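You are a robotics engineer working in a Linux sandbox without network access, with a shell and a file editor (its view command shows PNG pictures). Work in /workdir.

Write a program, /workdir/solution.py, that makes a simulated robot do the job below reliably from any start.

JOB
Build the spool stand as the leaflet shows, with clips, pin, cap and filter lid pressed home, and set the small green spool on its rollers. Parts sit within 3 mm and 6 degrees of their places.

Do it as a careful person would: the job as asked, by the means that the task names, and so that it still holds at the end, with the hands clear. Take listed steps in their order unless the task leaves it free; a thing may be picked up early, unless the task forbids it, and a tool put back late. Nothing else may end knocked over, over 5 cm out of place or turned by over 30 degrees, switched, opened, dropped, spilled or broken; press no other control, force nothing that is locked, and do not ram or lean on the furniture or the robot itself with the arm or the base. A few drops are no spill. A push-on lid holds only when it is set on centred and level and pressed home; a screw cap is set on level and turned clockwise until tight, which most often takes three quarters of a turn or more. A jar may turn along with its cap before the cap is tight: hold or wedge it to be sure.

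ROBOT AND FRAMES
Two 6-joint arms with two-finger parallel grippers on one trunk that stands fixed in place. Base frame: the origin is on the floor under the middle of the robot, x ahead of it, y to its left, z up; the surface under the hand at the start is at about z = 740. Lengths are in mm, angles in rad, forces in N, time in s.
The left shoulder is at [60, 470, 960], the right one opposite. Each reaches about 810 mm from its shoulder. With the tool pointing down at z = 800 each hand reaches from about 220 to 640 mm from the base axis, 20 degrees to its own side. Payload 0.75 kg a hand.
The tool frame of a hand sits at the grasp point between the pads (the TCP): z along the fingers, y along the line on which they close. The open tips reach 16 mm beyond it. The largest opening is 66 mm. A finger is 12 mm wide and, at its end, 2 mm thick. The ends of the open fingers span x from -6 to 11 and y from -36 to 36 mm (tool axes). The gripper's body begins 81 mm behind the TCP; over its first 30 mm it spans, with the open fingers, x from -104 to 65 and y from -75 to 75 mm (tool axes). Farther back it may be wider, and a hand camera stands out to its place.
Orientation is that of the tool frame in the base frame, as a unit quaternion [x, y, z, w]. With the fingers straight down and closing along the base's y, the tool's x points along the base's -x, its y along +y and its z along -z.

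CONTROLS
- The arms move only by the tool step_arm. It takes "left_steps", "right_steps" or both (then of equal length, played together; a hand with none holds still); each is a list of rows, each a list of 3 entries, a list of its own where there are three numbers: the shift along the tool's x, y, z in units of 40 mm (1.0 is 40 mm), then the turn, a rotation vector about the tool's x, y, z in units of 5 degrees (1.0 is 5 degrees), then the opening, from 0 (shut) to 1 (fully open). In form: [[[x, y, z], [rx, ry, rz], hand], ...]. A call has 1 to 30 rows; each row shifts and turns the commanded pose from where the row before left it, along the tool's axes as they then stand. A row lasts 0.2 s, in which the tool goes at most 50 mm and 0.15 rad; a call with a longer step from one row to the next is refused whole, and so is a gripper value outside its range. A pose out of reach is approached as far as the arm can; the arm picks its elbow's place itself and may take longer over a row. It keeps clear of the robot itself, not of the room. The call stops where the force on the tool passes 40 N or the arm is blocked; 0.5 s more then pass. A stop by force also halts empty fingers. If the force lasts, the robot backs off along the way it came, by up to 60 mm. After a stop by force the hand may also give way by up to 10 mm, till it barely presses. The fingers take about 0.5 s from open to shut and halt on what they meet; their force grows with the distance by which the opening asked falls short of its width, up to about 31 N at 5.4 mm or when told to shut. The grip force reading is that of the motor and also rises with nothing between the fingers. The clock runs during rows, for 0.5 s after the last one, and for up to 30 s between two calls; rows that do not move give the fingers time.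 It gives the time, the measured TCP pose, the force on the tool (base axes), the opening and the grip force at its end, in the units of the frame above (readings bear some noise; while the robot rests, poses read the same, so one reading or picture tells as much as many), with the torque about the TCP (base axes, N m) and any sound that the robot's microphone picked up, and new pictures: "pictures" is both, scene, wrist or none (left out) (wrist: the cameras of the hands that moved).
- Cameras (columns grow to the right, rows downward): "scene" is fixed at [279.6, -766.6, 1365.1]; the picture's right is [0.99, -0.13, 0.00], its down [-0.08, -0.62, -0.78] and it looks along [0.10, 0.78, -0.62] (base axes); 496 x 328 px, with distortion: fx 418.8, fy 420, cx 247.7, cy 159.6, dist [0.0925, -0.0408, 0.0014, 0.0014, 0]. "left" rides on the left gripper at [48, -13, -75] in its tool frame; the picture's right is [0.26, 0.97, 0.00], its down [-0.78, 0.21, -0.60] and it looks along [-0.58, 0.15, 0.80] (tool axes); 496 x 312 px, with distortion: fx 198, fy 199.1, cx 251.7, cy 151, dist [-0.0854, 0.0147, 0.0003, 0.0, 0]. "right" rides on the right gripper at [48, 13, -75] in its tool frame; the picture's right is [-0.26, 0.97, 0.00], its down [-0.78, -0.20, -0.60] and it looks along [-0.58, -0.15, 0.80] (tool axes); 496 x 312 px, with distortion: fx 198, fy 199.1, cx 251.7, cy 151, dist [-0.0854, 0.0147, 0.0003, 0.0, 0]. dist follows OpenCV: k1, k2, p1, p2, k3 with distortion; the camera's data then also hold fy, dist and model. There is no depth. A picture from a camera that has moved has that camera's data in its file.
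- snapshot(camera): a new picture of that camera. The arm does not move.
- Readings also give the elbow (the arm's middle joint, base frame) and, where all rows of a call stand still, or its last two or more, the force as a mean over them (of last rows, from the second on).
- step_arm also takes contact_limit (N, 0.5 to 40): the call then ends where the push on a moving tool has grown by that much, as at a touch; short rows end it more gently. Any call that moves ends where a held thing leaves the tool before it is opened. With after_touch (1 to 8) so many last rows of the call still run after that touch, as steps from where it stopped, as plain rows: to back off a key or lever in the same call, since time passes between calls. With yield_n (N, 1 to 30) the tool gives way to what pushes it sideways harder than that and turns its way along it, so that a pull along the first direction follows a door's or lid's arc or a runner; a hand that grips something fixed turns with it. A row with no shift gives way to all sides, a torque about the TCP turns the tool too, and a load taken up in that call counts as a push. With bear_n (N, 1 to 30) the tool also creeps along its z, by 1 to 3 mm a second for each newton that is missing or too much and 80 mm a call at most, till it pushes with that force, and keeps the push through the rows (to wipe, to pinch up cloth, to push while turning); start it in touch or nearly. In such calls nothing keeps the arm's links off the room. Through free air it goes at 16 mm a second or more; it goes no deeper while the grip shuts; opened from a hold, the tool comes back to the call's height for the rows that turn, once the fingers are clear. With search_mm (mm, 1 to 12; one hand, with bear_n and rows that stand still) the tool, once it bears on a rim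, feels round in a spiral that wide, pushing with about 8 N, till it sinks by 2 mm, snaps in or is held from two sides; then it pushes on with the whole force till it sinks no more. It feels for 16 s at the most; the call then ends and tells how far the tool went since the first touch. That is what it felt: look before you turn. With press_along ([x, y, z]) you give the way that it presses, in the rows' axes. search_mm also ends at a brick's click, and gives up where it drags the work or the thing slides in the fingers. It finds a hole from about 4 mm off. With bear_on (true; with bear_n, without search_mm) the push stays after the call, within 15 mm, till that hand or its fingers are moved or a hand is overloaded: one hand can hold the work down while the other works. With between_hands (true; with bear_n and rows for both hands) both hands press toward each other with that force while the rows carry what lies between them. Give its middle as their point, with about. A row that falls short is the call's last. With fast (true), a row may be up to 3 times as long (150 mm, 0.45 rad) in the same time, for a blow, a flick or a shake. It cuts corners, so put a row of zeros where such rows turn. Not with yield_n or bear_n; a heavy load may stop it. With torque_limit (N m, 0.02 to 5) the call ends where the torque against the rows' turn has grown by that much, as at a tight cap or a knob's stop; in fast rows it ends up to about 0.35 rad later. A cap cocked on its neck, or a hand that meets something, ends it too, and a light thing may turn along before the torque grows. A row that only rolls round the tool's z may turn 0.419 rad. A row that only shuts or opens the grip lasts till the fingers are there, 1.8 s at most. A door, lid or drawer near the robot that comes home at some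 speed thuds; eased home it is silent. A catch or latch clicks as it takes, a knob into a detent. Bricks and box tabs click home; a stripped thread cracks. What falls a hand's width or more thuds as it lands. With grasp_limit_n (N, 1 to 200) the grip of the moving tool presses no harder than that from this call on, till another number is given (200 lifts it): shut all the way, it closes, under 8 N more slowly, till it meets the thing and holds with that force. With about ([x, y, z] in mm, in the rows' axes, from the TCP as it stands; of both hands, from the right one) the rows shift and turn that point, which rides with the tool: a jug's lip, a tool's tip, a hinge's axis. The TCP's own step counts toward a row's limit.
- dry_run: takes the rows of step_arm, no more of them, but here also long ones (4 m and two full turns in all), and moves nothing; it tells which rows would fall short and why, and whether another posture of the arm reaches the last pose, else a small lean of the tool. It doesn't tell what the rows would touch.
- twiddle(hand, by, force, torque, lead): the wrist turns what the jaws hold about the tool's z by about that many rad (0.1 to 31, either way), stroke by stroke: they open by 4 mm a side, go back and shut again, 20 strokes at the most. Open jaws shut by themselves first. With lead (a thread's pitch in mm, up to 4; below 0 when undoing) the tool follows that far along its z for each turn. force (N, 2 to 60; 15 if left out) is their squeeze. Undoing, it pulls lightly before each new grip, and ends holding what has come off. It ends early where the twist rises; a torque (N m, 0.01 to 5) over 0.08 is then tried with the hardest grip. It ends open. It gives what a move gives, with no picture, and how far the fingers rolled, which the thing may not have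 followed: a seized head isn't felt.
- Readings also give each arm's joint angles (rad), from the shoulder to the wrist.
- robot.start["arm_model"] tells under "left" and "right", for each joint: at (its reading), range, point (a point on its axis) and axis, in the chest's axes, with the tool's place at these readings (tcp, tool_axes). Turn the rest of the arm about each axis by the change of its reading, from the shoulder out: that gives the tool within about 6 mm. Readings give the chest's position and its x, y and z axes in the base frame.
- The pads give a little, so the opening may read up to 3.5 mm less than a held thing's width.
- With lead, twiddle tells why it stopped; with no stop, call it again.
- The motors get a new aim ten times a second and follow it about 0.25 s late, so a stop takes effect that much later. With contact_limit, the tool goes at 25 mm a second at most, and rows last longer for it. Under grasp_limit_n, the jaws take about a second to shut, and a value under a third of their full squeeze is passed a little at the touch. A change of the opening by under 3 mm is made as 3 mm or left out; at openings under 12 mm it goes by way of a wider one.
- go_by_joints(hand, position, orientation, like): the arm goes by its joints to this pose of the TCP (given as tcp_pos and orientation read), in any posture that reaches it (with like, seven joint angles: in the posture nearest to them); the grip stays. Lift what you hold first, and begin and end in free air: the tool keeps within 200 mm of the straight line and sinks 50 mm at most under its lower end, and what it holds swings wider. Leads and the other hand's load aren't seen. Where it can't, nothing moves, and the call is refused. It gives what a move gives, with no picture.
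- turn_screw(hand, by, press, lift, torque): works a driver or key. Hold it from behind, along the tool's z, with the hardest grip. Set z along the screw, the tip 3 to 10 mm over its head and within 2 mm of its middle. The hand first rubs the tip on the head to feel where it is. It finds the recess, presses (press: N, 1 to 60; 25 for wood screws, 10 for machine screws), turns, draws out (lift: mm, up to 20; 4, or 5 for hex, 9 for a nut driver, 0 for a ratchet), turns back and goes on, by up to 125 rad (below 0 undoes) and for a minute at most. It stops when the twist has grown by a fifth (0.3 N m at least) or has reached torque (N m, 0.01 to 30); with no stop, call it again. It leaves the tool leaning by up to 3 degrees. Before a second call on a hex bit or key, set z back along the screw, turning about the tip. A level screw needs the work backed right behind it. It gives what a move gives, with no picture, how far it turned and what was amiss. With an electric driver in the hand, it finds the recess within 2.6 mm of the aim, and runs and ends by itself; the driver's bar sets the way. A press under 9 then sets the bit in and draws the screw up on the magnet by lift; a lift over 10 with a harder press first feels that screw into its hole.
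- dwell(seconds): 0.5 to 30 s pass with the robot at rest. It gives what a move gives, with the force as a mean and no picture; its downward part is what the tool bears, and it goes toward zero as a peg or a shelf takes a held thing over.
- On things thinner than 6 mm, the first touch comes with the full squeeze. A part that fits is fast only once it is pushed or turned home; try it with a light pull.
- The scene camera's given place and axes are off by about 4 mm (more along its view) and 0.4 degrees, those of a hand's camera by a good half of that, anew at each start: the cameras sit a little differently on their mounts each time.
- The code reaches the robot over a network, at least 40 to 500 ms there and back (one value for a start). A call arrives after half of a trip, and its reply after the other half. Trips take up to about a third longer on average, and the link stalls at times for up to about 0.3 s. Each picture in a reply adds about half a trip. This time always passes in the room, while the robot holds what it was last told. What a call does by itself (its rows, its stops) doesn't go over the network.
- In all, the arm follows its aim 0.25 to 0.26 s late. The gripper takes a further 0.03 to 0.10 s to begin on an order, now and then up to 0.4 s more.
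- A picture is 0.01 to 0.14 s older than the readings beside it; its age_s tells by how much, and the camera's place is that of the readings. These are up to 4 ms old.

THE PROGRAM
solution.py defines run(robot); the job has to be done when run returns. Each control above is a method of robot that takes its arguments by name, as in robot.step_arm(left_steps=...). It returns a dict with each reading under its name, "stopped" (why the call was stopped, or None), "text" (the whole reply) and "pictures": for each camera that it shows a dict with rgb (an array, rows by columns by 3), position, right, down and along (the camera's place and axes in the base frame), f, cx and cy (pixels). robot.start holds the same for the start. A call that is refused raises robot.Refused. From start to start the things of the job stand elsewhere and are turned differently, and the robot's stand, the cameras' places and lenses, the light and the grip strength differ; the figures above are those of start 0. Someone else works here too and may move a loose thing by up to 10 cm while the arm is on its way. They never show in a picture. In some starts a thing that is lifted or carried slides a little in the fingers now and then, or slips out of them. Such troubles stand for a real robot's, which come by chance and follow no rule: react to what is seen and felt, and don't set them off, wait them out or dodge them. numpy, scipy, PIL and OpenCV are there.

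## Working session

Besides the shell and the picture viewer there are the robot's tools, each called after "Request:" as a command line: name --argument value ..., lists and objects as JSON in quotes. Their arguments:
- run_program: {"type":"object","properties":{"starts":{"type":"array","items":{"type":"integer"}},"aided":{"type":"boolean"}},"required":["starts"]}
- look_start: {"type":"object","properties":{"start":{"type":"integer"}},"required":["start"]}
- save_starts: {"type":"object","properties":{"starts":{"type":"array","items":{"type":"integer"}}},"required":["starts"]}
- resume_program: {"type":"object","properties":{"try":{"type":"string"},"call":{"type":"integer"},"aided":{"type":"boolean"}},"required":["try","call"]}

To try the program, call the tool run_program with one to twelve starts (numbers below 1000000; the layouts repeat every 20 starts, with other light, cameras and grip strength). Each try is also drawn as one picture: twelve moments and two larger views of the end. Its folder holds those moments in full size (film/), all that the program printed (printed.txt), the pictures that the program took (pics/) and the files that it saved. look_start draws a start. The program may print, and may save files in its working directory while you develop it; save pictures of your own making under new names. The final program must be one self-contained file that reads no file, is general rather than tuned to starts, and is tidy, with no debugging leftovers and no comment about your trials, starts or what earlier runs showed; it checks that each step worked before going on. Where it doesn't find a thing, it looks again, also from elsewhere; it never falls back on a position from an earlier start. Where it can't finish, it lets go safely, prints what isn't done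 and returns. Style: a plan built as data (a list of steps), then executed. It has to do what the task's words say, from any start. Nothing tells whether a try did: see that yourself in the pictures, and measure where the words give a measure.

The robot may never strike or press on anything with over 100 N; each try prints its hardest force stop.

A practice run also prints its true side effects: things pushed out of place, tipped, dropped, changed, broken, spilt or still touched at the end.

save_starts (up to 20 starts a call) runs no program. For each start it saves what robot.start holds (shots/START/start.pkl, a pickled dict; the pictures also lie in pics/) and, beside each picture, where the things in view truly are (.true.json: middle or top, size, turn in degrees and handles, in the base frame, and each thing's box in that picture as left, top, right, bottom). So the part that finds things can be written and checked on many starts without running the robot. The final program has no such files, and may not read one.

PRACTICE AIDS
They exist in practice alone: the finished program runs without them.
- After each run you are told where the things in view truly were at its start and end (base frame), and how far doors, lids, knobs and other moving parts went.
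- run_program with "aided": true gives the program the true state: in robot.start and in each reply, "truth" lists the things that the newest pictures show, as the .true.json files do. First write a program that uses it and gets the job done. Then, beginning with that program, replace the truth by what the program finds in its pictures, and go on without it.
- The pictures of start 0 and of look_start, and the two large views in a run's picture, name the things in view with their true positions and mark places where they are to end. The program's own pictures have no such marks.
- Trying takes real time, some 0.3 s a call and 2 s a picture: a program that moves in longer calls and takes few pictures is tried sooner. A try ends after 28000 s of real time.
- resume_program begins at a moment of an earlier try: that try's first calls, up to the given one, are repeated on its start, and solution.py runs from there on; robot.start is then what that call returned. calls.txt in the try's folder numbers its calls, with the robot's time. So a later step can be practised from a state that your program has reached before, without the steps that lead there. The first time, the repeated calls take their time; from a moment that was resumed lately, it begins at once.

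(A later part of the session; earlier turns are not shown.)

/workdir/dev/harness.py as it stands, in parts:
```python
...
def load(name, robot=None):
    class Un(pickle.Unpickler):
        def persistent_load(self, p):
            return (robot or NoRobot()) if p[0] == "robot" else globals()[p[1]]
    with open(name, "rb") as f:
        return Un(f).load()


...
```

```bash
cd /workdir && python3 tmp/sum.py 032 | cut -c1-1100
```

```text
## 032_start36
   15 things
   31:cheek(l11,10/10).ttt 45:cheek(l3,0/0).<-4,4,-0>ttt 62:roller(l2,0/0).tttt 77:roller(l10,5/11).tttt 92:clip(r21,0/0).ttp 108:clip(r26,0/0).ttppp 125:clip(r21,0/0).ttpp 139:clip(r45,15/15).t?10.?10t.t.ttpp 163:filter(r31,10/10).tt 175:wad(r71,10/10)S..tt 188:lid(r18,10/10).ts 202:pin(r66,15/15).tsppTpp 227:pulley(r72,15/15).ttt 241:cap(r39,15/15).tpp 262:spool(l9,10/10)H 
   !263 forget spool [518.9 342.3 814.1]
   !spool on the rollers, attempt 1: the part is not as it was
   264:spool(l7,10/10)H 
   !265 forget spool [486.7 333.1 813.7]
   !spool on the rollers, attempt 2: the part is not as it was
   266:spool(l9,10/10) 
   !272 base unseen 0.00
  ?0.?0t 
   !The spool stand is built and the spool is on its rollers.
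  
## 032_start37
   16 things
   30:cheek(l2,0/0).tt.tt.ttt 53:cheek(l11,10/10).ttt 67:roller(l3,0/0).tttt 82:roller(l7,0/5).t.tttt 100:clip(r23,0/0).ttpp 115:clip(r30,5/5).tpp 128:clip(r20,0/0).ttpp 144:clip(r21,0/0)A 
   !151 forget clip [ 316.2 -397.6  744.1]
   !clip over an axle, attempt 1: the part is not in the fingers
   154:clip(r21,0/0)A.ttpp 169:filter(r18,0/0).tt 181:wad(r64,0/0).ttt 195:lid(r11,0/0).ts 207:pin(r41,0/0).tsp 225:pulley(r45,0/0).t.ttt 243:cap(r18,0/0).tp 256:spool(l3,0/0) 
   !264 base unseen 0.00
  ?0.?0t 
   !The spool stand is built and the spool is on its rollers.
  
## 032_start38
   16 things
   33:cheek(l2,0/0).t.t.t.tttt 58:cheek(l10,5/5) 
   ! 65 base unseen 0.00
  .?0ttt?0.ttt 81:roller(l3,0/0).tttt 95:roller(l9,0/5).tttttt 111:clip(r20,0/0).ttpp 126:clip(r31,5/5).ttpp 141:clip(r21,0/0).tpp 154:clip(r21,0/0).ttppp 170:filter(r18,0/0).tt 182:wad(r64,0/0).ttt 195:lid(r10,0/0).ts 208:pin(r42,0/0).tsppTp 235:pulley(r48,0/0).t.t.t.tttt 260:cap(r21,0/0).ttpp 276:spool(l4,0/0) 
   !283 base unseen 0.00
   !302 forget holder [416.  278.9 744. ]
   !304 forget holder [255.2  69.1 744. ]
  ?0.?0 
   !The spool stand is built and the spool is on its rollers.
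  
## 032_start39
   16 things
   40:cheek(l3,0/0).ttt 54:cheek(l8,10/10).ttt 70:roller(l2,0/0).tttt 84:roller(l5,0/0).tttt 98:clip(r21,0/0).ttpp 114:clip(r33,5/5).tpp 129:clip(r21,0/0).ttp 142:clip(r56,25/25).t.ttpp 159:filter(r28,5/5).tt 171:wad(r69,10/10).tt 183:lid(r16,10/10).ts 197:pin(r59,10/10).tsp 213:pulley(r65,10/10).t.tttt 232:cap(r34,10/10).tpp 247:spool(l3,0/0)H 
   !249 forget spool [466.6 390.1 814.3]
   !spool on the rollers, attempt 1: the part is not as it was
   !251 forget holder [342.2 345.7 744. ]
   !257 forget holder [345.6 282.5 744. ]
   !264 forget holder [467.7 437.3 744. ]
   !spool on the rollers, attempt 2: the part is nowhere to be seen
   !Giving up: the part is nowhere to be seen. Not done: spool on the rollers.
  
## 032_start40
   16 things
   32:cheek(l3,0/0).ttttt 50:cheek(l8,0/0).ttt 64:roller(l3,0/0).tt.<-0,-2,-10>.<-0,-2,-10>tttt 83:roller(l8,0/5).tttt 99:clip(r23,0/0).ttpp 114:clip(r76,15/15*).tttppp 131:clip(r25,0/0).tpp 
   !clip over an axle, attempt 1: no hand reaches both the part and its place
   !Giving up: no hand reaches both the part and its place. Not done: clip over an axle, filter pot in its hole, wad in the pot, lid on the pot, pin in it
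  
## 032_start41
   16 things
   30:cheek(l4,0/0).ttt.ttt 52:cheek(l8,10/10).ttt 67:roller(l2,0/0).tttt 82:roller(l6,0/0).tttt 97:clip(r22,0/0).t.tt.tpp 118:clip(r23,0/0).ttpp 132:clip(r22,0/0).ttpp 146:clip(r30,0/0).tt.ttpp 167:filter(r24,5/5).tt 182:wad(r67,5/5).ttt 197:lid(r14,5/5).ts 212:pin(r56,10/10).ttpp 228:pulley(r61,5/5).t.ttt 246:cap(r32,10/10)..<-3,1,6>tppTp 271:spool(l3,0/0) 
   !279 base unseen 0.00
  ?0.?0t 
   !The spool stand is built and the spool is on its rollers.
  
## 032_start43
   16 things
   34:cheek(l3,0/0).tt.ttt 53:cheek(l8,0/0).tt.ttt.ttt 80:roller(l2,0/0).tttt 95:roller(l8,0/0).tttt 109:clip(r22,0/0).tpp 124:clip(r66,10/10*).ttpp 138:clip(r22,0/0).tt.ttppp 160:clip(r70,10/10*).ttpp 176:filter(r25,5/5).tt 190:wad(r68,5/5).ttt 203:lid(r14,5/5).ts.<-0,4,-2>ts 224:pin(r52,5/5).tsppTpp 254:pulley(r57,0/0).t. 
   !pulley on the pin, attempt 1: the part has shifted in the fingers
   270:pulley(r59,5/5).t.t.t.t.t.t.tttt 304:cap(r29,10/10).<7,2,-1>t.<7,2,-1>tp 322:spool(l3,0/0).t 
   !The spool stand is built and the spool is on its rollers.
  
## 032_start44
   16 things
   44:cheek(l3,0/0).ttt 59:cheek(l14,10/10).tt.ttt 78:roller(l2,0/0) 
   ! 86 forget roller [395.8 210.3 793.4]
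   !roller in its notches, attempt 1: the part is not in the fingers
   89:roller(l2,0/0).tttt 103:roller(l9,10/11).tttt 118:clip(r28,5/5).t.tppp 137:clip(r34,10/10).ttpppp.ttppp 162:clip(r20,0/0).ttpp 177:clip(r21,0/0).tpp 190:filter(r18,0/0).tt 202:wad(r64,0/0).ttt 215:lid(r10,0/0).ts.tspp 238:pin(r41,0/0).tsppTpp 266:pulley(r46,0/0).tttt 280:cap(r18,0/0).tppTp 300:spool(l9,0/15) 
   !307 base unseen 0.00
  ?0.?0tt 
   !The spool stand is built and the spool is on its rollers.
  
## 032_start46
   16 things
   31:cheek(l6,5/5).tttt 47:cheek(l10,5/5).ttt 63:roller(l2,0/0).ttttt.<-0,-3,-26> 
   ! 77 reseat 59 -> 20
  .<-0,-3,-26>tttt 86:roller(l8,10/10).tttt 101:clip(r21,0/0).tt.ttpp 120:clip(r69,10/10*).tt.ttpp 140:clip(r23,0/0).t.ttpp 158:clip(r80,15/15*).tpppp.tpppp.tpppp 188:filter(r36,15/15).tt 201:wad(r74,15/15)S..<-2,4,-2>ttt 216:lid(r21,15/15).ts 228:pin(r71,20/20).ttpp 244:pulley(r81,25/25).t.t.t.t.t.t.t.t.t.tttt 285:cap(r43,20/20).tpp 300:spool(l6,5/5) 
   !307 base unseen 0.00
  ?0.?0tt?0.?0tt 
   !The spool stand is built and the spool is on its rollers.
  
## 032_start47
   16 things
   33:cheek(l6,5/5).ttt 47:cheek(l9,10/10).tt.tttt 67:roller(l2,0/0).tttt 81:roller(l7,0/5).ttt.<0,-0,-10>.<0,-0,-10>ttt 101:clip(r22,0/0).ttpp 117:clip(r22,0/0).ttpp 132:clip(r22,0/0).ttt.ttpp 153:clip(r26,0/0).ttpp 169:filter(r20,0/0).tt 182:wad(r65,0/0).tt 195:lid(r12,0/0).ts.<1,-0,8>.<1,-0,8>ts 214:pin(r49,0/0).tspp 
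   !pin in its hole, attempt 1: the part does not stand upright in its seat
   232:pin(r54,0/0)H 
   !235 forget pin [477.7 -49.6 755.9]
   !pin in its hole, attempt 2: the part is not as it was
   237:pin(r50,0/0)AS 
   !244 forget holder [ 336.5 -222.8  743.9]
   !pin in its hole, attempt 3: the part is not in the fingers
   244:pin(r50,0/0) 
   !253 forget holder [ 342.  -281.   743.9]
   !pin in its hole, attempt 4: the part is not in the fingers
   253:pin(r50,0/0) 
   !pin in its hole, attempt 5: the part is not as it was
   254:pin(r50,0/0)A 
   !263 forget holder [ 341.8 -334.2  744. ]
   !pin in its hole, attempt 6: the part is not in the fingers
   !Giving up: the part is not in the fingers. Not done: pin in its hole, pulley on the pin, cap on the pin, spool on the rollers.
  
```

```bash
cd /workdir && grep -v '^$' runs/032_start39/printed.txt | awk '$1>=245 && $1<=253' | cut -c1-130; sed -n '246,253p' runs/032_start39/calls.txt | cut -c1-150; cat > tmp/tr.py <<'E'
import pickle,sys
R=pickle.load(open(f'/workdir/runs/{sys.argv[1]}/replies.pkl','rb'))
a,b=int(sys.argv[3]),int(sys.argv[4])
for c,name,k,r in R[1:]:
    if a<=c<=b:
        t=r.get('truth') or []
        t=t['things'] if isinstance(t,dict) else t
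        s='left' if 'left_steps' in k or k.get('hand')=='left' else 'right'
        txt=' / '.join(l for l in r['text'].split('\n') if not l.startswith(('left_', 'right_', 'chest', 'time_s')) and 'joints allow' not in l and 'picture' not in l and 'stops so far' not in l)
        print(c,name[:4],s[0],r[s+'_tcp_pos'],r[s+'_opening'],[(x['centre'],x.get('yaw')) for x in t if sys.argv[2] in x['name']],txt[:110])
E
python3 tmp/tr.py 032_start39 'green' 245 252; python3 - <<'E'
import cv2,numpy as np,glob
fs=['runs/032_start39/v0249_spool_hover.jpg']+sorted(glob.glob('runs/032_start36/*spool_hover.jpg'))
ims=[cv2.resize(cv2.imread('/workdir/'+f),None,fx=.6,fy=.6,interpolation=cv2.INTER_AREA) for f in fs[:4]]
cv2.imwrite('/workdir/tmp/m.png',np.vstack([np.hstack(ims[:2]),np.hstack(ims[2:4])]))
E
```

```text
247 left True 0.96 [0.2 0.2 -0.0 | 2.6 -1.8 -0.2] snapped
247 == spool on the rollers left price 3 lean 0/0
249 hover False 0.00 [0.0 0.0 0.0 | 0.0 0.0 0.0]
249 forget spool [466.6 390.1 814.3]
250 found holder [341.  284.8 744. ] 0.72 0.49
250 found holder [342.3 345.7 744. ] 0.65 0.57
250 found holder [380.1 483.2 744. ] 0.63 0.61
250 found holder [322.6 427.6 744. ] 0.62 0.51
251 forget holder [342.2 345.7 744. ]
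252 found holder [469.1 435.4 744. ] 0.76 0.52
253 found holder [326.9 462.  744. ] 0.62 0.57
246 502.2 s step_arm
247 503.6 s step_arm
248 507.9 s step_arm
249 511.6 s step_arm
250 515.7 s step_arm
251 519.7 s step_arm
252 523.6 s step_arm
253 528.5 s step_arm
245 step r [473.9, -17.0, 794.7] 14.0 [([455.0, 392.0, 814.0], -91.0)] 
246 step r [475.2, -17.2, 795.2] 28.0 [([455.0, 392.0, 814.0], -91.0)] 
247 step r [475.9, -18.2, 839.8] 28.0 [([455.0, 392.0, 814.0], -91.0)] 
248 step r [326.6, -377.3, 1006.3] 28.0 [([455.0, 392.0, 814.0], -91.0)] 
249 step l [455.5, 391.6, 906.8] 65.8 [([455.0, 392.0, 814.0], -91.0)] 
250 step l [386.2, 385.6, 877.5] 65.8 [([409.0, 393.0, 816.0], -38.0)] 
251 step l [409.5, 342.0, 879.0] 65.8 [([396.0, 342.0, 773.0], -34.0)] 
252 step l [393.2, 429.0, 877.8] 65.8 [([396.0, 342.0, 773.0], -34.0)] 
```

View /workdir/tmp/m.png

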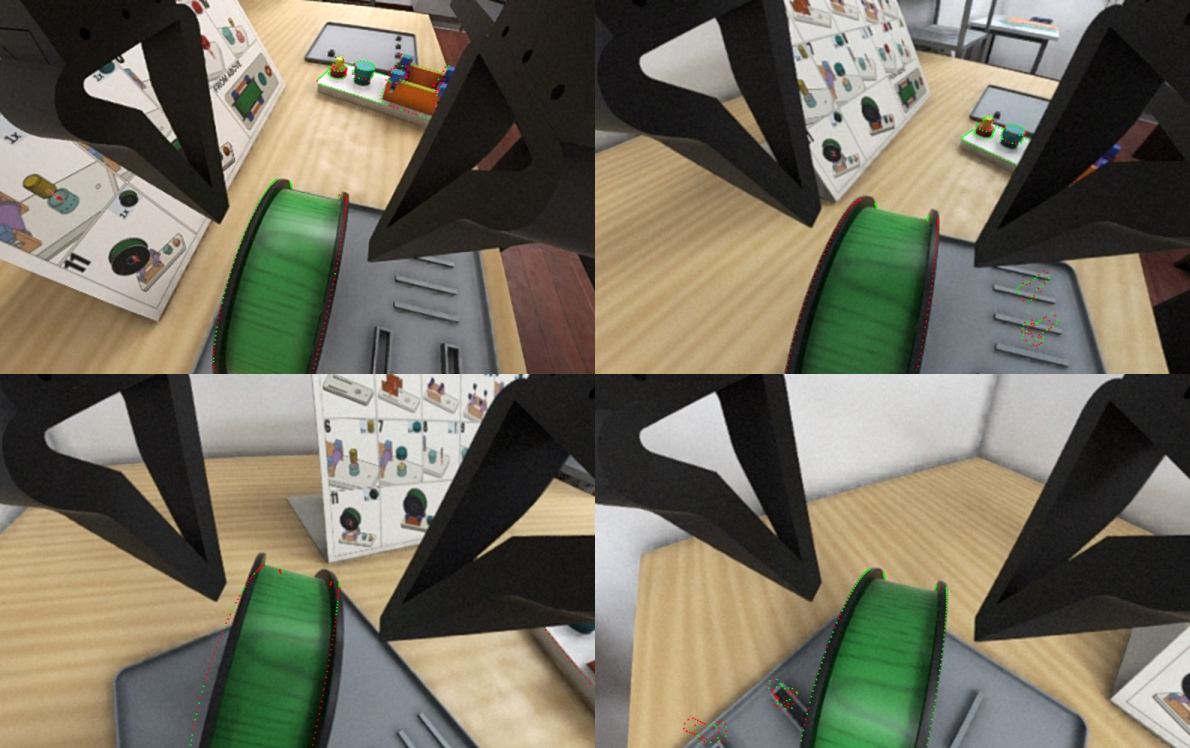

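```bash
cd /workdir; wc -l src/*; cat build.sh; cat src/a_head.py src/b_colour.py src/c_solid.py
```

```text
   80 src/a_head.py
   33 src/b_colour.py
  162 src/c_solid.py
   50 src/d_shapes.py
  222 src/e_view.py
   54 src/f_arm.py
  116 src/g_belief.py
  171 src/h_hand.py
  242 src/i_sight.py
   62 src/j_ground.py
  108 src/k_plan.py
  260 src/l_shop.py
  316 src/m_fit.py
   42 src/z_main.py
 1918 total
#!/bin/bash
# build.sh [experiment.py | final]
cd /workdir
if [ "$1" = final ]; then cat src/[a-z]*.py | grep -v '# dev$' > solution.py
else cat src/[a-y]*.py dev/harness.py src/z_main.py $1 > solution.py; fi
python3 -c "import ast;ast.parse(open('solution.py').read())" && wc -l solution.py
"""Builds the spool stand with two arms, guided by the hand cameras.

Lengths are in mm, angles in rad unless a name says degrees; poses are 4x4 matrices.
"""
from contextlib import suppress
from dataclasses import dataclass
from functools import partial

import cv2
import numpy as np
from scipy import ndimage, sparse
from scipy.sparse.csgraph import dijkstra
from scipy.spatial import ConvexHull
from scipy.spatial.transform import Rotation

# ---------------------------------------------------------------- poses

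DEG = np.pi / 180
X, Y, Z = np.eye(3)


def pose(position=(0, 0, 0), turn=(0, 0, 0)):
    """A pose from a position and a rotation vector or matrix."""
    turn = np.asarray(turn, float)
    T = np.eye(4)
    T[:3, :3] = turn if turn.ndim == 2 else cv2.Rodrigues(turn)[0]
    T[:3, 3] = position
    return T


def shift(x=0.0, y=0.0, z=0.0):
    return pose((x, y, z))


def spin(axis, angle):
    return pose(turn=np.asarray(axis, float) * angle)


def inverse(T):
    return pose(-T[:3, :3].T @ T[:3, 3], T[:3, :3].T)


def carry(T, points):
    return np.asarray(points, float) @ T[:3, :3].T + T[:3, 3]


def rotvec(T):
    return Rotation.from_matrix(T[:3, :3]).as_rotvec()


def gap(A, B):
    """Shift and turn, in the outer axes, that take pose A to pose B."""
    return np.r_[B[:3, 3] - A[:3, 3], rotvec(B[:3, :3] @ A[:3, :3].T)]


def nudge(T, step):
    """Pose T shifted and turned about its own origin, in the outer axes."""
    return pose(T[:3, 3] + step[:3], pose(turn=step[3:])[:3, :3] @ T[:3, :3])


def heading(T):
    return np.arctan2(T[1, 0], T[0, 0])


def flat(x, y, z, yaw=0.0):
    return pose((x, y, z), Z * yaw)


def wrap(angle, period=2 * np.pi):
    return (angle + period / 2) % period - period / 2


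def skew(v):
    return np.cross(np.eye(3), v)


def unit(v):
    return v / np.maximum(np.linalg.norm(v, axis=-1, keepdims=True), 1e-12)


# ---------------------------------------------------------------- colours

COLOURS = {
    "black": (0.10, 0.10, 0.10), "grey": (0.48, 0.49, 0.51), "white": (0.9, 0.9, 0.9), "steel": (0.5, 0.5, 0.5),
    "wood": (0.72, 0.62, 0.45), "orange": (0.60, 0.31, 0.15), "red": (0.66, 0.20, 0.19),
    "purple": (0.29, 0.17, 0.44), "blue": (0.21, 0.37, 0.66), "teal": (0.20, 0.53, 0.56),
    "yellow": (0.72, 0.64, 0.21), "green": (0.19, 0.46, 0.22),
}
COLOUR = {name: index for index, name in enumerate(COLOURS)}
PALETTE = np.array(list(COLOURS.values()))
DARKEST = np.array([{"wood": 0.42, "orange": 0.19, "red": 0.19}.get(name, 0.1) for name in COLOURS])
GAMMA = 2.2


def wood_colour(rgb):
    """The table's colour in a picture, or None where too little of it shows."""
    hue, saturation, value = cv2.split(cv2.cvtColor(rgb, cv2.COLOR_RGB2HSV))
    wooden = (hue > 24) & (hue < 75) & (saturation > 0.25) & (saturation < 0.62) & (value > 0.3)
    return np.median(rgb[wooden], 0) if wooden.mean() > 0.03 else None


def name_colours(rgb):
    """The index of the nearest colour for each pixel of a balanced picture."""
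    smooth = cv2.GaussianBlur(rgb, (0, 0), 0.8)
    labels = (unit(smooth) @ unit(PALETTE).T).argmax(-1)
    value = smooth.max(-1)
    plain = (labels <= COLOUR["steel"]) | (value < DARKEST[labels])
    around = cv2.medianBlur(np.uint8(np.minimum(value, 0.55) * 255), 45) / 255
    dark = value < np.maximum(0.25, 0.75 * around)
    shade = np.select([dark, value < 0.66], [COLOUR["black"], COLOUR["grey"]], COLOUR["white"])
    return np.where(plain, shade, labels).astype(np.uint8)


# ---------------------------------------------------------------- solids


@dataclass
class Solid:
    """A box or a cylinder (along its own z), possibly cut out of its shape."""
    round: bool
    at: np.ndarray
    half: np.ndarray
    colour: str = None
    cut: bool = False
    edges: str = "all"

    @property
    def corners(self):
        return carry(self.at, (np.indices((2, 2, 2)).reshape(3, -1).T * 2 - 1) * self.half)

    def distance(self, points):
        """How far points (shape axes) lie outside; negative within."""
        local = np.abs(carry(inverse(self.at), points))
        if self.round:
            local = np.c_[np.hypot(local[:, 0], local[:, 1]), 0 * local[:, 0], local[:, 2]]
        beyond = local - self.half
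        return np.linalg.norm(np.maximum(beyond, 0), axis=1) + np.minimum(beyond.max(1), 0)

    def span(self, origin, rays):
        """Where rays enter and leave, and the normals there (shape axes)."""
        R = self.at[:3, :3]
        o, d = (origin - self.at[:3, 3]) @ R, rays @ R
        d = np.where(np.abs(d) < 1e-9, 1e-9, d)
        near, far = (-np.sign(d) * self.half - o) / d, (np.sign(d) * self.half - o) / d
        if self.round:
            a, b = d[:, 0] ** 2 + d[:, 1] ** 2, d[:, :2] @ o[:2]
            root = b * b - a * (o[:2] @ o[:2] - self.half[0] ** 2)
            root = np.where(root > 0, np.sqrt(np.abs(root)), -1e6)
            near[:, :2], far[:, :2] = ((-b - root) / a)[:, None], ((-b + root) / a)[:, None]
        ends = []
        for t, axis, sign in ((near.max(1), near.argmax(1), -1), (far.min(1), far.argmin(1), 1)):
            normal = np.eye(3)[axis] * np.sign(d) * sign
            if self.round:
                normal = np.where(axis[:, None] < 2, unit((o + d * t[:, None]) * (1, 1, 0)), normal)
            ends += [t, normal @ R.T]
        return ends

    def outline(self, eye, spacing):
        """Points and tangents (shape axes) on the edges and, seen from eye, on the limbs."""
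        points, tangents = [], []
        levels = (1,) if self.edges == "top" else (1, -1)
        if self.round:
            a = strokes(2 * np.pi * self.half[0], spacing) * np.pi
            for level in levels:
                points.append(np.c_[np.cos(a), np.sin(a), np.full(len(a), level)])
                tangents.append(np.c_[-np.sin(a), np.cos(a), 0 * a])
            o = carry(inverse(self.at), eye)
            ratio = self.half[0] / max(np.hypot(o[0], o[1]), 1e-6)
            if ratio < 1 and self.edges == "all" and not self.cut:
                s = strokes(2 * self.half[2], spacing)
                for a in np.arctan2(o[1], o[0]) + np.array([1, -1]) * np.arccos(ratio):
                    points.append(np.c_[np.full(len(s), np.cos(a)), np.full(len(s), np.sin(a)), s])
                    tangents.append(np.tile(Z, (len(s), 1)))
        else:
            for axis in range(3 if self.edges == "all" else 2):
                s = strokes(2 * self.half[axis], spacing)
                for u in (1, -1):
                    for v in levels:
                        points.append(np.insert(np.tile([u, v], (len(s), 1)).astype(float), axis, s, 1))
                        tangents.append(np.tile(np.eye(3)[axis], (len(s), 1)))
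        return carry(self.at, np.vstack(points) * self.half), np.vstack(tangents) @ self.at[:3, :3].T


class Hull:
    """The convex solid that wraps some points."""
    cut, edges, colour = False, "all", None

    def __init__(self, points):
        hull = ConvexHull(points)
        self.corners, self.planes = hull.points, hull.equations
        self.ridges = [self.corners[np.delete(hull.simplices[a], k)]
                       for a, beside in enumerate(hull.neighbors) for k, b in enumerate(beside)
                       if a < b and self.planes[a, :3] @ self.planes[b, :3] < 0.99]

    def span(self, origin, rays):
        towards = rays @ self.planes[:, :3].T
        t = -(self.planes[:, :3] @ origin + self.planes[:, 3]) / np.where(np.abs(towards) < 1e-9, 1e-9, towards)
        near, far = np.where(towards < 0, t, -1e9), np.where(towards < 0, 1e9, t)
        return near.max(1), self.planes[near.argmax(1), :3], far.min(1), self.planes[far.argmin(1), :3]

    def outline(self, eye, spacing):
        points = [a + (b - a) * (strokes(np.linalg.norm(b - a), spacing)[:, None] + 1) / 2 for a, b in self.ridges]
        return np.vstack(points), np.repeat([unit(b - a) for a, b in self.ridges], list(map(len, points)), 0)


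def strokes(length, spacing):
    """Evenly spaced places between -1 and 1 along a line of this length."""
    count = max(2, int(length / spacing))
    return (np.arange(count) + 0.5) / count * 2 - 1


def box(x, y, z, **more):
    """A box from its extents along the three axes."""
    extent = np.array([x, y, z], float)
    return Solid(False, pose(extent.mean(1)), np.diff(extent)[:, 0] / 2, **more)


def post(diameter, z, x=0.0, y=0.0, **more):
    """An upright cylinder."""
    return Solid(True, shift(x, y, np.mean(z)), np.array([diameter, diameter, z[1] - z[0]]) / 2, **more)


def shaft(diameter, y, **more):
    """A cylinder along y."""
    at = shift(y=np.mean(y)) @ spin(X, -np.pi / 2)
    return Solid(True, at, np.array([diameter, diameter, y[1] - y[0]]) / 2, **more)


def both(half):
    return -half, half


@dataclass
class Shape:
    colour: str
    solids: list

    def __post_init__(self):
        self.corners = np.vstack([solid.corners for solid in self.solids])
        self.low, self.high = self.corners.min(0), self.corners.max(0)
        self.middle, self.radius = (self.low + self.high) / 2, np.linalg.norm(self.high - self.low) / 2
        for solid in self.solids:
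            solid.colour = solid.colour or self.colour

    def hit(self, origin, rays):
        """Distance, normal and colour index where each ray first meets the shape."""
        depth, normal, colour = np.full(len(rays), np.inf), np.zeros_like(rays), np.zeros(len(rays), int)
        cuts = [s.span(origin, rays) for s in self.solids if s.cut]
        for solid in self.solids:
            if solid.cut:
                continue
            t, n, leave, _ = solid.span(origin, rays)
            for start, _, end, wall in cuts:
                within = (start <= t + 1e-3) & (t < end)
                t, n = np.where(within, end, t), np.where(within[:, None], -wall, n)
            first = (t < leave - 1e-3) & (t > 0) & (t < depth)
            depth[first], normal[first], colour[first] = t[first], n[first], COLOUR[solid.colour]
        return depth, normal, colour


def cast(placed, rays):
    """First hit of camera rays on (shape, pose in the camera's frame) pairs."""
    depth, normal = np.full(len(rays), np.inf), np.zeros_like(rays)
    owner, colour = np.full(len(rays), -1), np.full(len(rays), COLOUR["grey"])
    for index, (shape, T) in enumerate(placed):
        centre = carry(T, shape.middle)
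        close = np.flatnonzero(centre @ centre - (rays @ centre) ** 2 < shape.radius ** 2)
        if len(close):
            t, n, c = shape.hit(inverse(T)[:3, 3], rays[close] @ T[:3, :3])
            first = t < depth[close]
            at = close[first]
            depth[at], normal[at], owner[at], colour[at] = t[first], n[first] @ T[:3, :3].T, index, c[first]
    return depth, normal, owner, colour
```

```bash
cd /workdir; cat src/d_shapes.py src/e_view.py
```

```text
# ---------------------------------------------------------------- the parts

TABLE_Z, TRAY_Z, DECK_Z = 740.0, 744.0, 760.0
CRADLE_X, SLOT_Y, POT_X, PIN_X, NOTCH_X = -47.5, 34.0, 51.5, 100.5, 38.0
FINGER_TIP = np.array([[10.4, -0.1, 15.3], [0.4, -0.1, 15.3], [10.4, 1.7, 15.3], [0.4, 1.7, 15.3]])
FINGER_WAIST = np.array([[23.5, 5.7, -44], [-21.1, 5.9, -44], [21.8, 28.6, -44], [-10, 20, -44]])
FINGER_ROOT = np.array([[x, y, z] for x, z in ((24, -43), (29, -47), (28.5, -52), (17.5, -72), (-3, -72), (-21, -55), (-20, -43))
                        for y in (8 + x / 7.5, 27.2)])


def rounded_plate(x, y, z, corner, **more):
    posts = [post(2 * corner, z, u * (x - corner), v * (y - corner), **more) for u in (1, -1) for v in (1, -1)]
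    return [box(both(x), both(y - corner), z, **more), box(both(x - corner), both(y), z, **more)] + posts


def make_shapes():
    """Wheels have their origin on their axis, the base on its top face, the others in the middle of their foot."""
    hole = dict(cut=True, edges="top")
    neck = (FINGER_TIP + FINGER_WAIST) / 2
    fingers = {(name, side): Shape("black", [Hull(np.vstack(ends) * (1, side, 1))])
               for name, ends in (("tip", (FINGER_TIP, neck)), ("blade", (neck, FINGER_WAIST))) for side in (1, -1)}
    return {
        **fingers,
        "base": Shape("white", rounded_plate(122.5, 50, (-20, 0), 10.5, edges="top") + [
            box((CRADLE_X - 50, CRADLE_X + 50), (y - 4.2, y + 4.2), (-14, 0), **hole) for y in both(SLOT_Y)] + [
            post(31, (-14, 0), POT_X, **hole), post(8.6, (-14, 0), PIN_X, **hole)]),
        "cheek": Shape("orange", [box(both(49.5), both(3.8), (0, 52))] + [
            box((x - 4.4, x + 4.4), both(3.8), (30.7, 52), cut=True) for x in both(NOTCH_X)]),
        "roller": Shape("purple", [shaft(22, both(25.5)), shaft(28, (25.5, 28.5)), shaft(28, (-28.5, -25.5)),
                                   shaft(8, both(40), colour="steel", edges="none")]),
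        "clip": Shape("blue", [box(both(8.8), both(7), (10, 24)), box(both(4.2), both(3.6), (0, 10), edges="none")]),
        "pot": Shape("teal", [post(30, (0, 34)), post(24, (3, 34), **hole)]),
        "wad": Shape("yellow", [post(22, (0, 30))]),
        "lid": Shape("teal", [post(36, (0, 16))]),
        "pin": Shape("steel", [post(8, (0.5, 39.2)), post(7.4, (39.2, 40), colour="black", edges="top")]),
        "holder": Shape("steel", [box(both(7), both(7), (0, 12), colour="grey"), post(8, (0, 39.2)),
                                  box(both(4.9), both(4.9), (11, 12.05), colour="black", edges="top")]),
        "pulley": Shape("red", [post(32, (0, 3.6)), post(26, (3.6, 10.4)), post(32, (10.4, 14)),
                                post(9, (0, 14), **hole)]),
        "cap": Shape("yellow", [post(16, (0, 15))]),
        "spool": Shape("green", [shaft(140, (19.5, 22.5), colour="black"), shaft(140, (-22.5, -19.5), colour="black"),
                                 shaft(128, both(19.5), edges="none")]),
    }


SHAPES = make_shapes()
REST_HEIGHT = {"base": DECK_Z, "roller": TRAY_Z + 14, "spool": TRAY_Z + 70}
SYMMETRY = {"base": 360, "cheek": 180, "roller": 180, "clip": 180, "spool": 180, "holder": 90}


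# ---------------------------------------------------------------- pictures


class View:
    """One hand camera's picture, balanced so that the table has its known colour."""

    def __init__(self, picture, cast_colour=None):
        rgb = np.ascontiguousarray(picture["rgb"][..., :3], np.float32) / 255
        wood = wood_colour(rgb)
        self.cast_colour = next(c for c in (cast_colour, wood, COLOURS["wood"]) if c is not None)
        rgb = rgb * np.float32(np.divide(COLOURS["wood"], self.cast_colour))
        if wood is not None:
            rgb *= np.sum(self.cast_colour) / wood.sum()
        self.labels, self.light = name_colours(rgb), rgb ** GAMMA
        self.size = np.array(rgb.shape[1::-1])
        self.focal = np.array([picture["f"], picture.get("fy", picture["f"])], float)
        self.centre = np.array([picture["cx"], picture["cy"]], float)
        self.dist = np.array(picture.get("dist", np.zeros(5)), float)
        axes = np.c_[picture["right"], picture["down"], picture["along"]]
        self.reported = pose(picture["position"], Rotation.from_matrix(axes).as_matrix())
        self.hidden = np.zeros(rgb.shape[:2], np.uint8)

    def bend(self, xy):
        k1, k2, p1, p2, k3 = self.dist
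        x, y = xy[..., 0], xy[..., 1]
        r = x * x + y * y
        radial = 1 + r * (k1 + r * (k2 + r * k3))
        return np.stack([x * radial + 2 * p1 * x * y + p2 * (r + 2 * x * x),
                         y * radial + 2 * p2 * x * y + p1 * (r + 2 * y * y)], -1)

    def project(self, points):
        """Pixels of points given in the camera's frame."""
        xy = np.clip(points[..., :2] / np.maximum(points[..., 2:], 1e-3), -3, 3)
        return self.bend(xy) * self.focal + self.centre

    def rays(self, pixels):
        """Unit rays through pixels, in the camera's frame."""
        goal = (np.asarray(pixels, float) - self.centre) / self.focal
        xy = goal.copy()
        for _ in range(8):
            xy += goal - self.bend(xy)
        return unit(np.concatenate([xy, np.ones_like(xy[..., :1])], -1))

    def hide(self, triangles, margin):
        """Marks the pixels that these triangles (camera's frame) cover."""
        sides = np.roll(triangles, -1, 1) - triangles
        outlines = triangles[:, :, None] + sides[:, :, None] * np.linspace(0, 1, 6, False)[:, None]
        for outline in np.rint(self.project(outlines.reshape(len(triangles), -1, 3))).astype(np.int32):
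            cv2.fillPoly(self.hidden, [outline], 1)
            cv2.polylines(self.hidden, [outline], True, 1, 2 * margin + 1)

    def shows(self, pixels, margin=2):
        """Which pixels lie in the picture and are not hidden."""
        inside = ((pixels >= margin) & (pixels <= self.size - 1 - margin)).all(-1)
        return inside & (self.read(self.hidden, pixels) == 0)

    def read(self, image, pixels):
        at = np.clip(np.rint(pixels).astype(int), 0, self.size - 1)
        return image[at[..., 1], at[..., 0]]

    def sample(self, pixels):
        grid = np.asarray(pixels, np.float32).reshape(len(pixels), -1, 2)
        found = cv2.remap(self.light, grid, None, cv2.INTER_CUBIC, borderMode=cv2.BORDER_REPLICATE)
        return found.reshape(pixels.shape[:-1] + (3,))


@dataclass
class Edges:
    """Model points that should lie on edges in a picture, and how those edges should look."""
    points: np.ndarray
    normals: np.ndarray
    outward: np.ndarray
    filters: np.ndarray = None
    signed: np.ndarray = None
    found: np.ndarray = None
    strength: np.ndarray = None

    def search(self, view, T, reach):
        """Looks up to reach pixels to either side of each model point for its edge in the picture."""
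        pixels = view.project(carry(T, self.points))
        steps = np.arange(-reach - 1.5, reach + 1.6, 0.5)
        lines = pixels[:, None] + steps[:, None] * self.normals[:, None]
        aside = self.normals[:, None, ::-1] * (1, -1)
        colours = sum(view.sample(lines + k * aside) for k in (-1, 0, 1)) / 3
        profile = (colours * self.filters[:, None]).sum(-1)
        slope = (profile[:, 4:] - profile[:, :-4]) + (profile[:, 3:-1] - profile[:, 1:-3])
        slope = np.where(self.signed[:, None], slope, np.abs(slope)) * view.shows(lines[:, 2:-2])
        steps, middle = steps[3:-3], slope[:, 1:-1]
        grain = 0.004 + 0.05 * np.linalg.norm(colours[:, 3:-3], axis=-1)
        clear = np.clip(middle / grain - 1, 0, None) * (middle >= slope[:, :-2]) * (middle > slope[:, 2:])
        best = (np.sqrt(clear) * np.exp(-0.5 * (steps / (0.9 * reach)) ** 2)).argmax(1)
        rows = np.arange(len(best))
        low, top, high = slope[rows, best], slope[rows, best + 1], slope[rows, best + 2]
        offset = steps[best] + 0.25 * (high - low) / np.maximum(2 * top - low - high, 1e-6)
        self.strength = np.minimum(clear[rows, best] / 2.5, 1)
        self.found = pixels + np.clip(offset, -reach - 1, reach + 1)[:, None] * self.normals

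    def misses(self, view, T):
        """How far each found edge lies from its model point (pixels), and the slope of that by a twist of T."""
        seen = carry(T, self.points)
        pixels = view.project(seen)
        slopes = np.stack([((view.project(seen + 0.01 * a) - pixels) * self.normals).sum(1) * 100
                           for a in (X, Y, Z)], 1)
        return ((self.found - pixels) * self.normals).sum(1), np.c_[slopes, np.cross(seen, slopes)]

    def agreement(self, view, T):
        """The share of the model's edges that the picture bears out."""
        return np.mean((np.abs(self.misses(view, T)[0]) < 1.0) & (self.strength > 0.1))


def visible_edges(view, placed, index, spacing=2.5):
    """The edges of placed[index] that the camera sees, given everything else that is placed."""
    shape, T = placed[index]
    step = max(0.7, spacing * np.linalg.norm(carry(T, shape.middle)) / view.focal[0])
    outlines = [solid.outline(inverse(T)[:3, 3], step) for solid in shape.solids if solid.edges != "none"]
    points, tangents = (np.vstack(part) for part in zip(*outlines))
    seen = carry(T, points)
    pixels = view.project(seen)
    way = view.project(seen + 0.1 * tangents @ T[:3, :3].T) - pixels
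    normals = unit(way[:, ::-1] * (1, -1))
    keep = (seen[:, 2] > 10) & (np.linalg.norm(way, axis=1) * seen[:, 2] > 0.03 * view.focal[0])
    keep &= view.shows(pixels + 2 * normals) & view.shows(pixels - 2 * normals)
    points, pixels, normals, reach = points[keep], pixels[keep], normals[keep], np.linalg.norm(seen[keep], axis=1)
    probes = pixels + np.array([-0.1, 0.1, -1.6, 1.6])[:, None, None] * normals
    depth, facing, owner, colour = (found.reshape((4, len(points)) + found.shape[1:])
                                    for found in cast(placed, view.rays(probes.reshape(-1, 2))))
    slack = 1.0 + 0.012 * reach
    own = (owner[:2] == index) & (np.abs(depth[:2] - reach) < slack)
    keep = own.any(0) & (depth[:2].min(0) > reach - slack) & (colour[:2] == colour[2:]).all(0)
    backdrop = view.read(view.labels, pixels + np.array([-5, 5])[:, None, None] * normals) == COLOUR["wood"]
    colour = np.where((owner[:2] < 0) & (backdrop | (shape.colour == "white")), COLOUR["wood"], colour[:2])
    before, after = PALETTE[colour] ** GAMMA
    contrast, brighter = unit(after) - unit(before), (after - before).sum(1)
    tinted = np.linalg.norm(contrast, axis=1) > 0.2
    crease = (facing[0] * facing[1]).sum(1) < 0.6
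    keep &= (colour[0] != colour[1]) | ((crease | ~own.all(0)) & (colour[0] != COLOUR["black"]))
    keep &= tinted | (((facing[:2] * facing[2:]).sum(-1) > 0.5) | (owner[:2] != index)).all(0)
    on_black = (colour == COLOUR["black"]).any(0)
    tinted &= ~on_black
    if shape.colour == "steel":
        keep &= ~((colour == COLOUR["black"]) & (owner[:2] != index)).any(0)
    sign = np.where(on_black | (np.abs(brighter) > 1.0), np.sign(brighter), 0)
    if shape.colour == "white":
        own &= facing[:2] @ T[:3, 2] > 0.9
        keep &= own.any(0) & ((owner == index) | (owner < 0)).all(0)
        sign = np.where(own[1], 1, -1)
    filters = np.where(tinted[:, None], unit(contrast), unit(before + after) * np.where(sign < 0, -1, 1)[:, None])
    if shape.colour == "steel":
        on_white = (colour == COLOUR["white"]).any(0)
        filters[on_white], sign[on_white] = 0.5 * filters[on_white], 0
    outward = own[0].astype(float) - own[1]
    return Edges(*(part[keep] for part in (points, normals, outward, filters, tinted | (sign != 0))))


@dataclass
class Patch:
    """How well a shape covers its likeness in a picture once shifted, and how far its edges may then still be off."""
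    overlap: float = 0.0
    area: float = 0.0
    share: float = 0.0
    pixel: np.ndarray = None
    point: np.ndarray = None
    reach: float = 4.0

    def __bool__(self):
        return self.pixel is not None


def match_outline(view, placed, index, radius):
    """Slides the edges of placed[index] by up to radius pixels onto edges in the picture."""
    edges = visible_edges(view, placed, index, 1.5)
    if len(edges.points) < 12:
        return Patch()
    pixels, steps = view.project(carry(placed[index][1], edges.points)), np.arange(-int(radius), int(radius) + 1)
    shifts = np.stack(np.meshgrid(steps, steps), -1).reshape(-1, 2)
    before, after = (view.sample(pixels + shifts[:, None] + k * edges.normals) for k in both(0.7))
    slope = ((after - before) * edges.filters).sum(-1) / (0.004 + 0.025 * np.linalg.norm(before + after, axis=-1))
    worth = (np.tanh(np.where(edges.signed, slope, np.abs(slope)) / 4) * view.shows(pixels + shifts[:, None])).mean(1)
    best = (worth - 0.08 * (shifts ** 2).sum(1) / radius ** 2).argmax()
    middle = edges.points.mean(0)
    return Patch(worth[best], np.prod(np.ptp(pixels, axis=0)), 1.0,
                 view.project(carry(placed[index][1], middle)) + shifts[best], middle, 2.5)


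def match_patch(view, placed, index, radius):
    """Slides the silhouette of placed[index] by up to radius pixels onto the pixels of its colour."""
    shape, T = placed[index]
    if shape.colour == "steel":
        return match_outline(view, placed, index, min(radius, 24))
    corners = view.project(carry(T, shape.corners))
    rim = 3 + 0.05 * min(np.ptp(corners, axis=0).max(), 150)
    low, high = np.maximum(corners.min(0) - rim, -20), np.minimum(corners.max(0) + rim, view.size + 20)
    if (high - low < 4).any() or carry(T, shape.middle)[2] < 20:
        return Patch()
    stride = max(1, int(np.sqrt(np.prod(high - low) / 1500)))
    pad, low = int(radius / stride) + 1, np.rint(low)
    columns, rows = ((high - low) / stride).astype(int) + 1
    wide = low + stride * np.stack(np.meshgrid(np.arange(-pad, columns + pad), np.arange(-pad, rows + pad)), -1)
    pixels = wide[pad:-pad, pad:-pad].reshape(-1, 2)
    rays = view.rays(pixels)
    depth, facing, owner, colour = cast(placed, rays)
    alike = colour == COLOUR[shape.colour]
    own = alike & (owner == index)
    if shape.colour == "white":
        own &= np.abs(carry(inverse(T), rays * np.where(own, depth, 0)[:, None])[:, 2]) < 0.5
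    if own.sum() < 6:
        return Patch()
    inner = np.float32(own).reshape(rows, columns)
    ring = cv2.dilate(inner, np.ones((2 * int(rim / stride) + 3,) * 2)) * ~alike.reshape(rows, columns)
    shown, right = view.shows(wide, 0), view.read(view.labels, wide) == COLOUR[shape.colour]
    hits, lacks, strays = (cv2.matchTemplate(np.float32(image), np.float32(mask), cv2.TM_CCORR) for image, mask in (
        (shown & right, inner), (shown & ~right, inner), (shown & right, ring)))
    shifts = stride * np.stack(np.meshgrid(*[np.arange(-pad, pad + 1)] * 2), -1)
    worth = hits - lacks - strays - 0.1 * np.sqrt(own.sum()) * np.linalg.norm(shifts, axis=-1) / stride
    best = np.unravel_index(worth.argmax(), worth.shape)
    middle = np.flatnonzero(own)[np.linalg.norm(pixels[own] - pixels[own].mean(0), axis=1).argmin()]
    seen = hits[best] + lacks[best]
    return Patch(hits[best] / max(seen + strays[best], 1), seen * stride ** 2, seen / own.sum(),
                 pixels[middle] + shifts[best], carry(inverse(T), rays[middle] * depth[middle]),
                 4 + 0.16 * stride * np.sqrt(abs(seen)))
```

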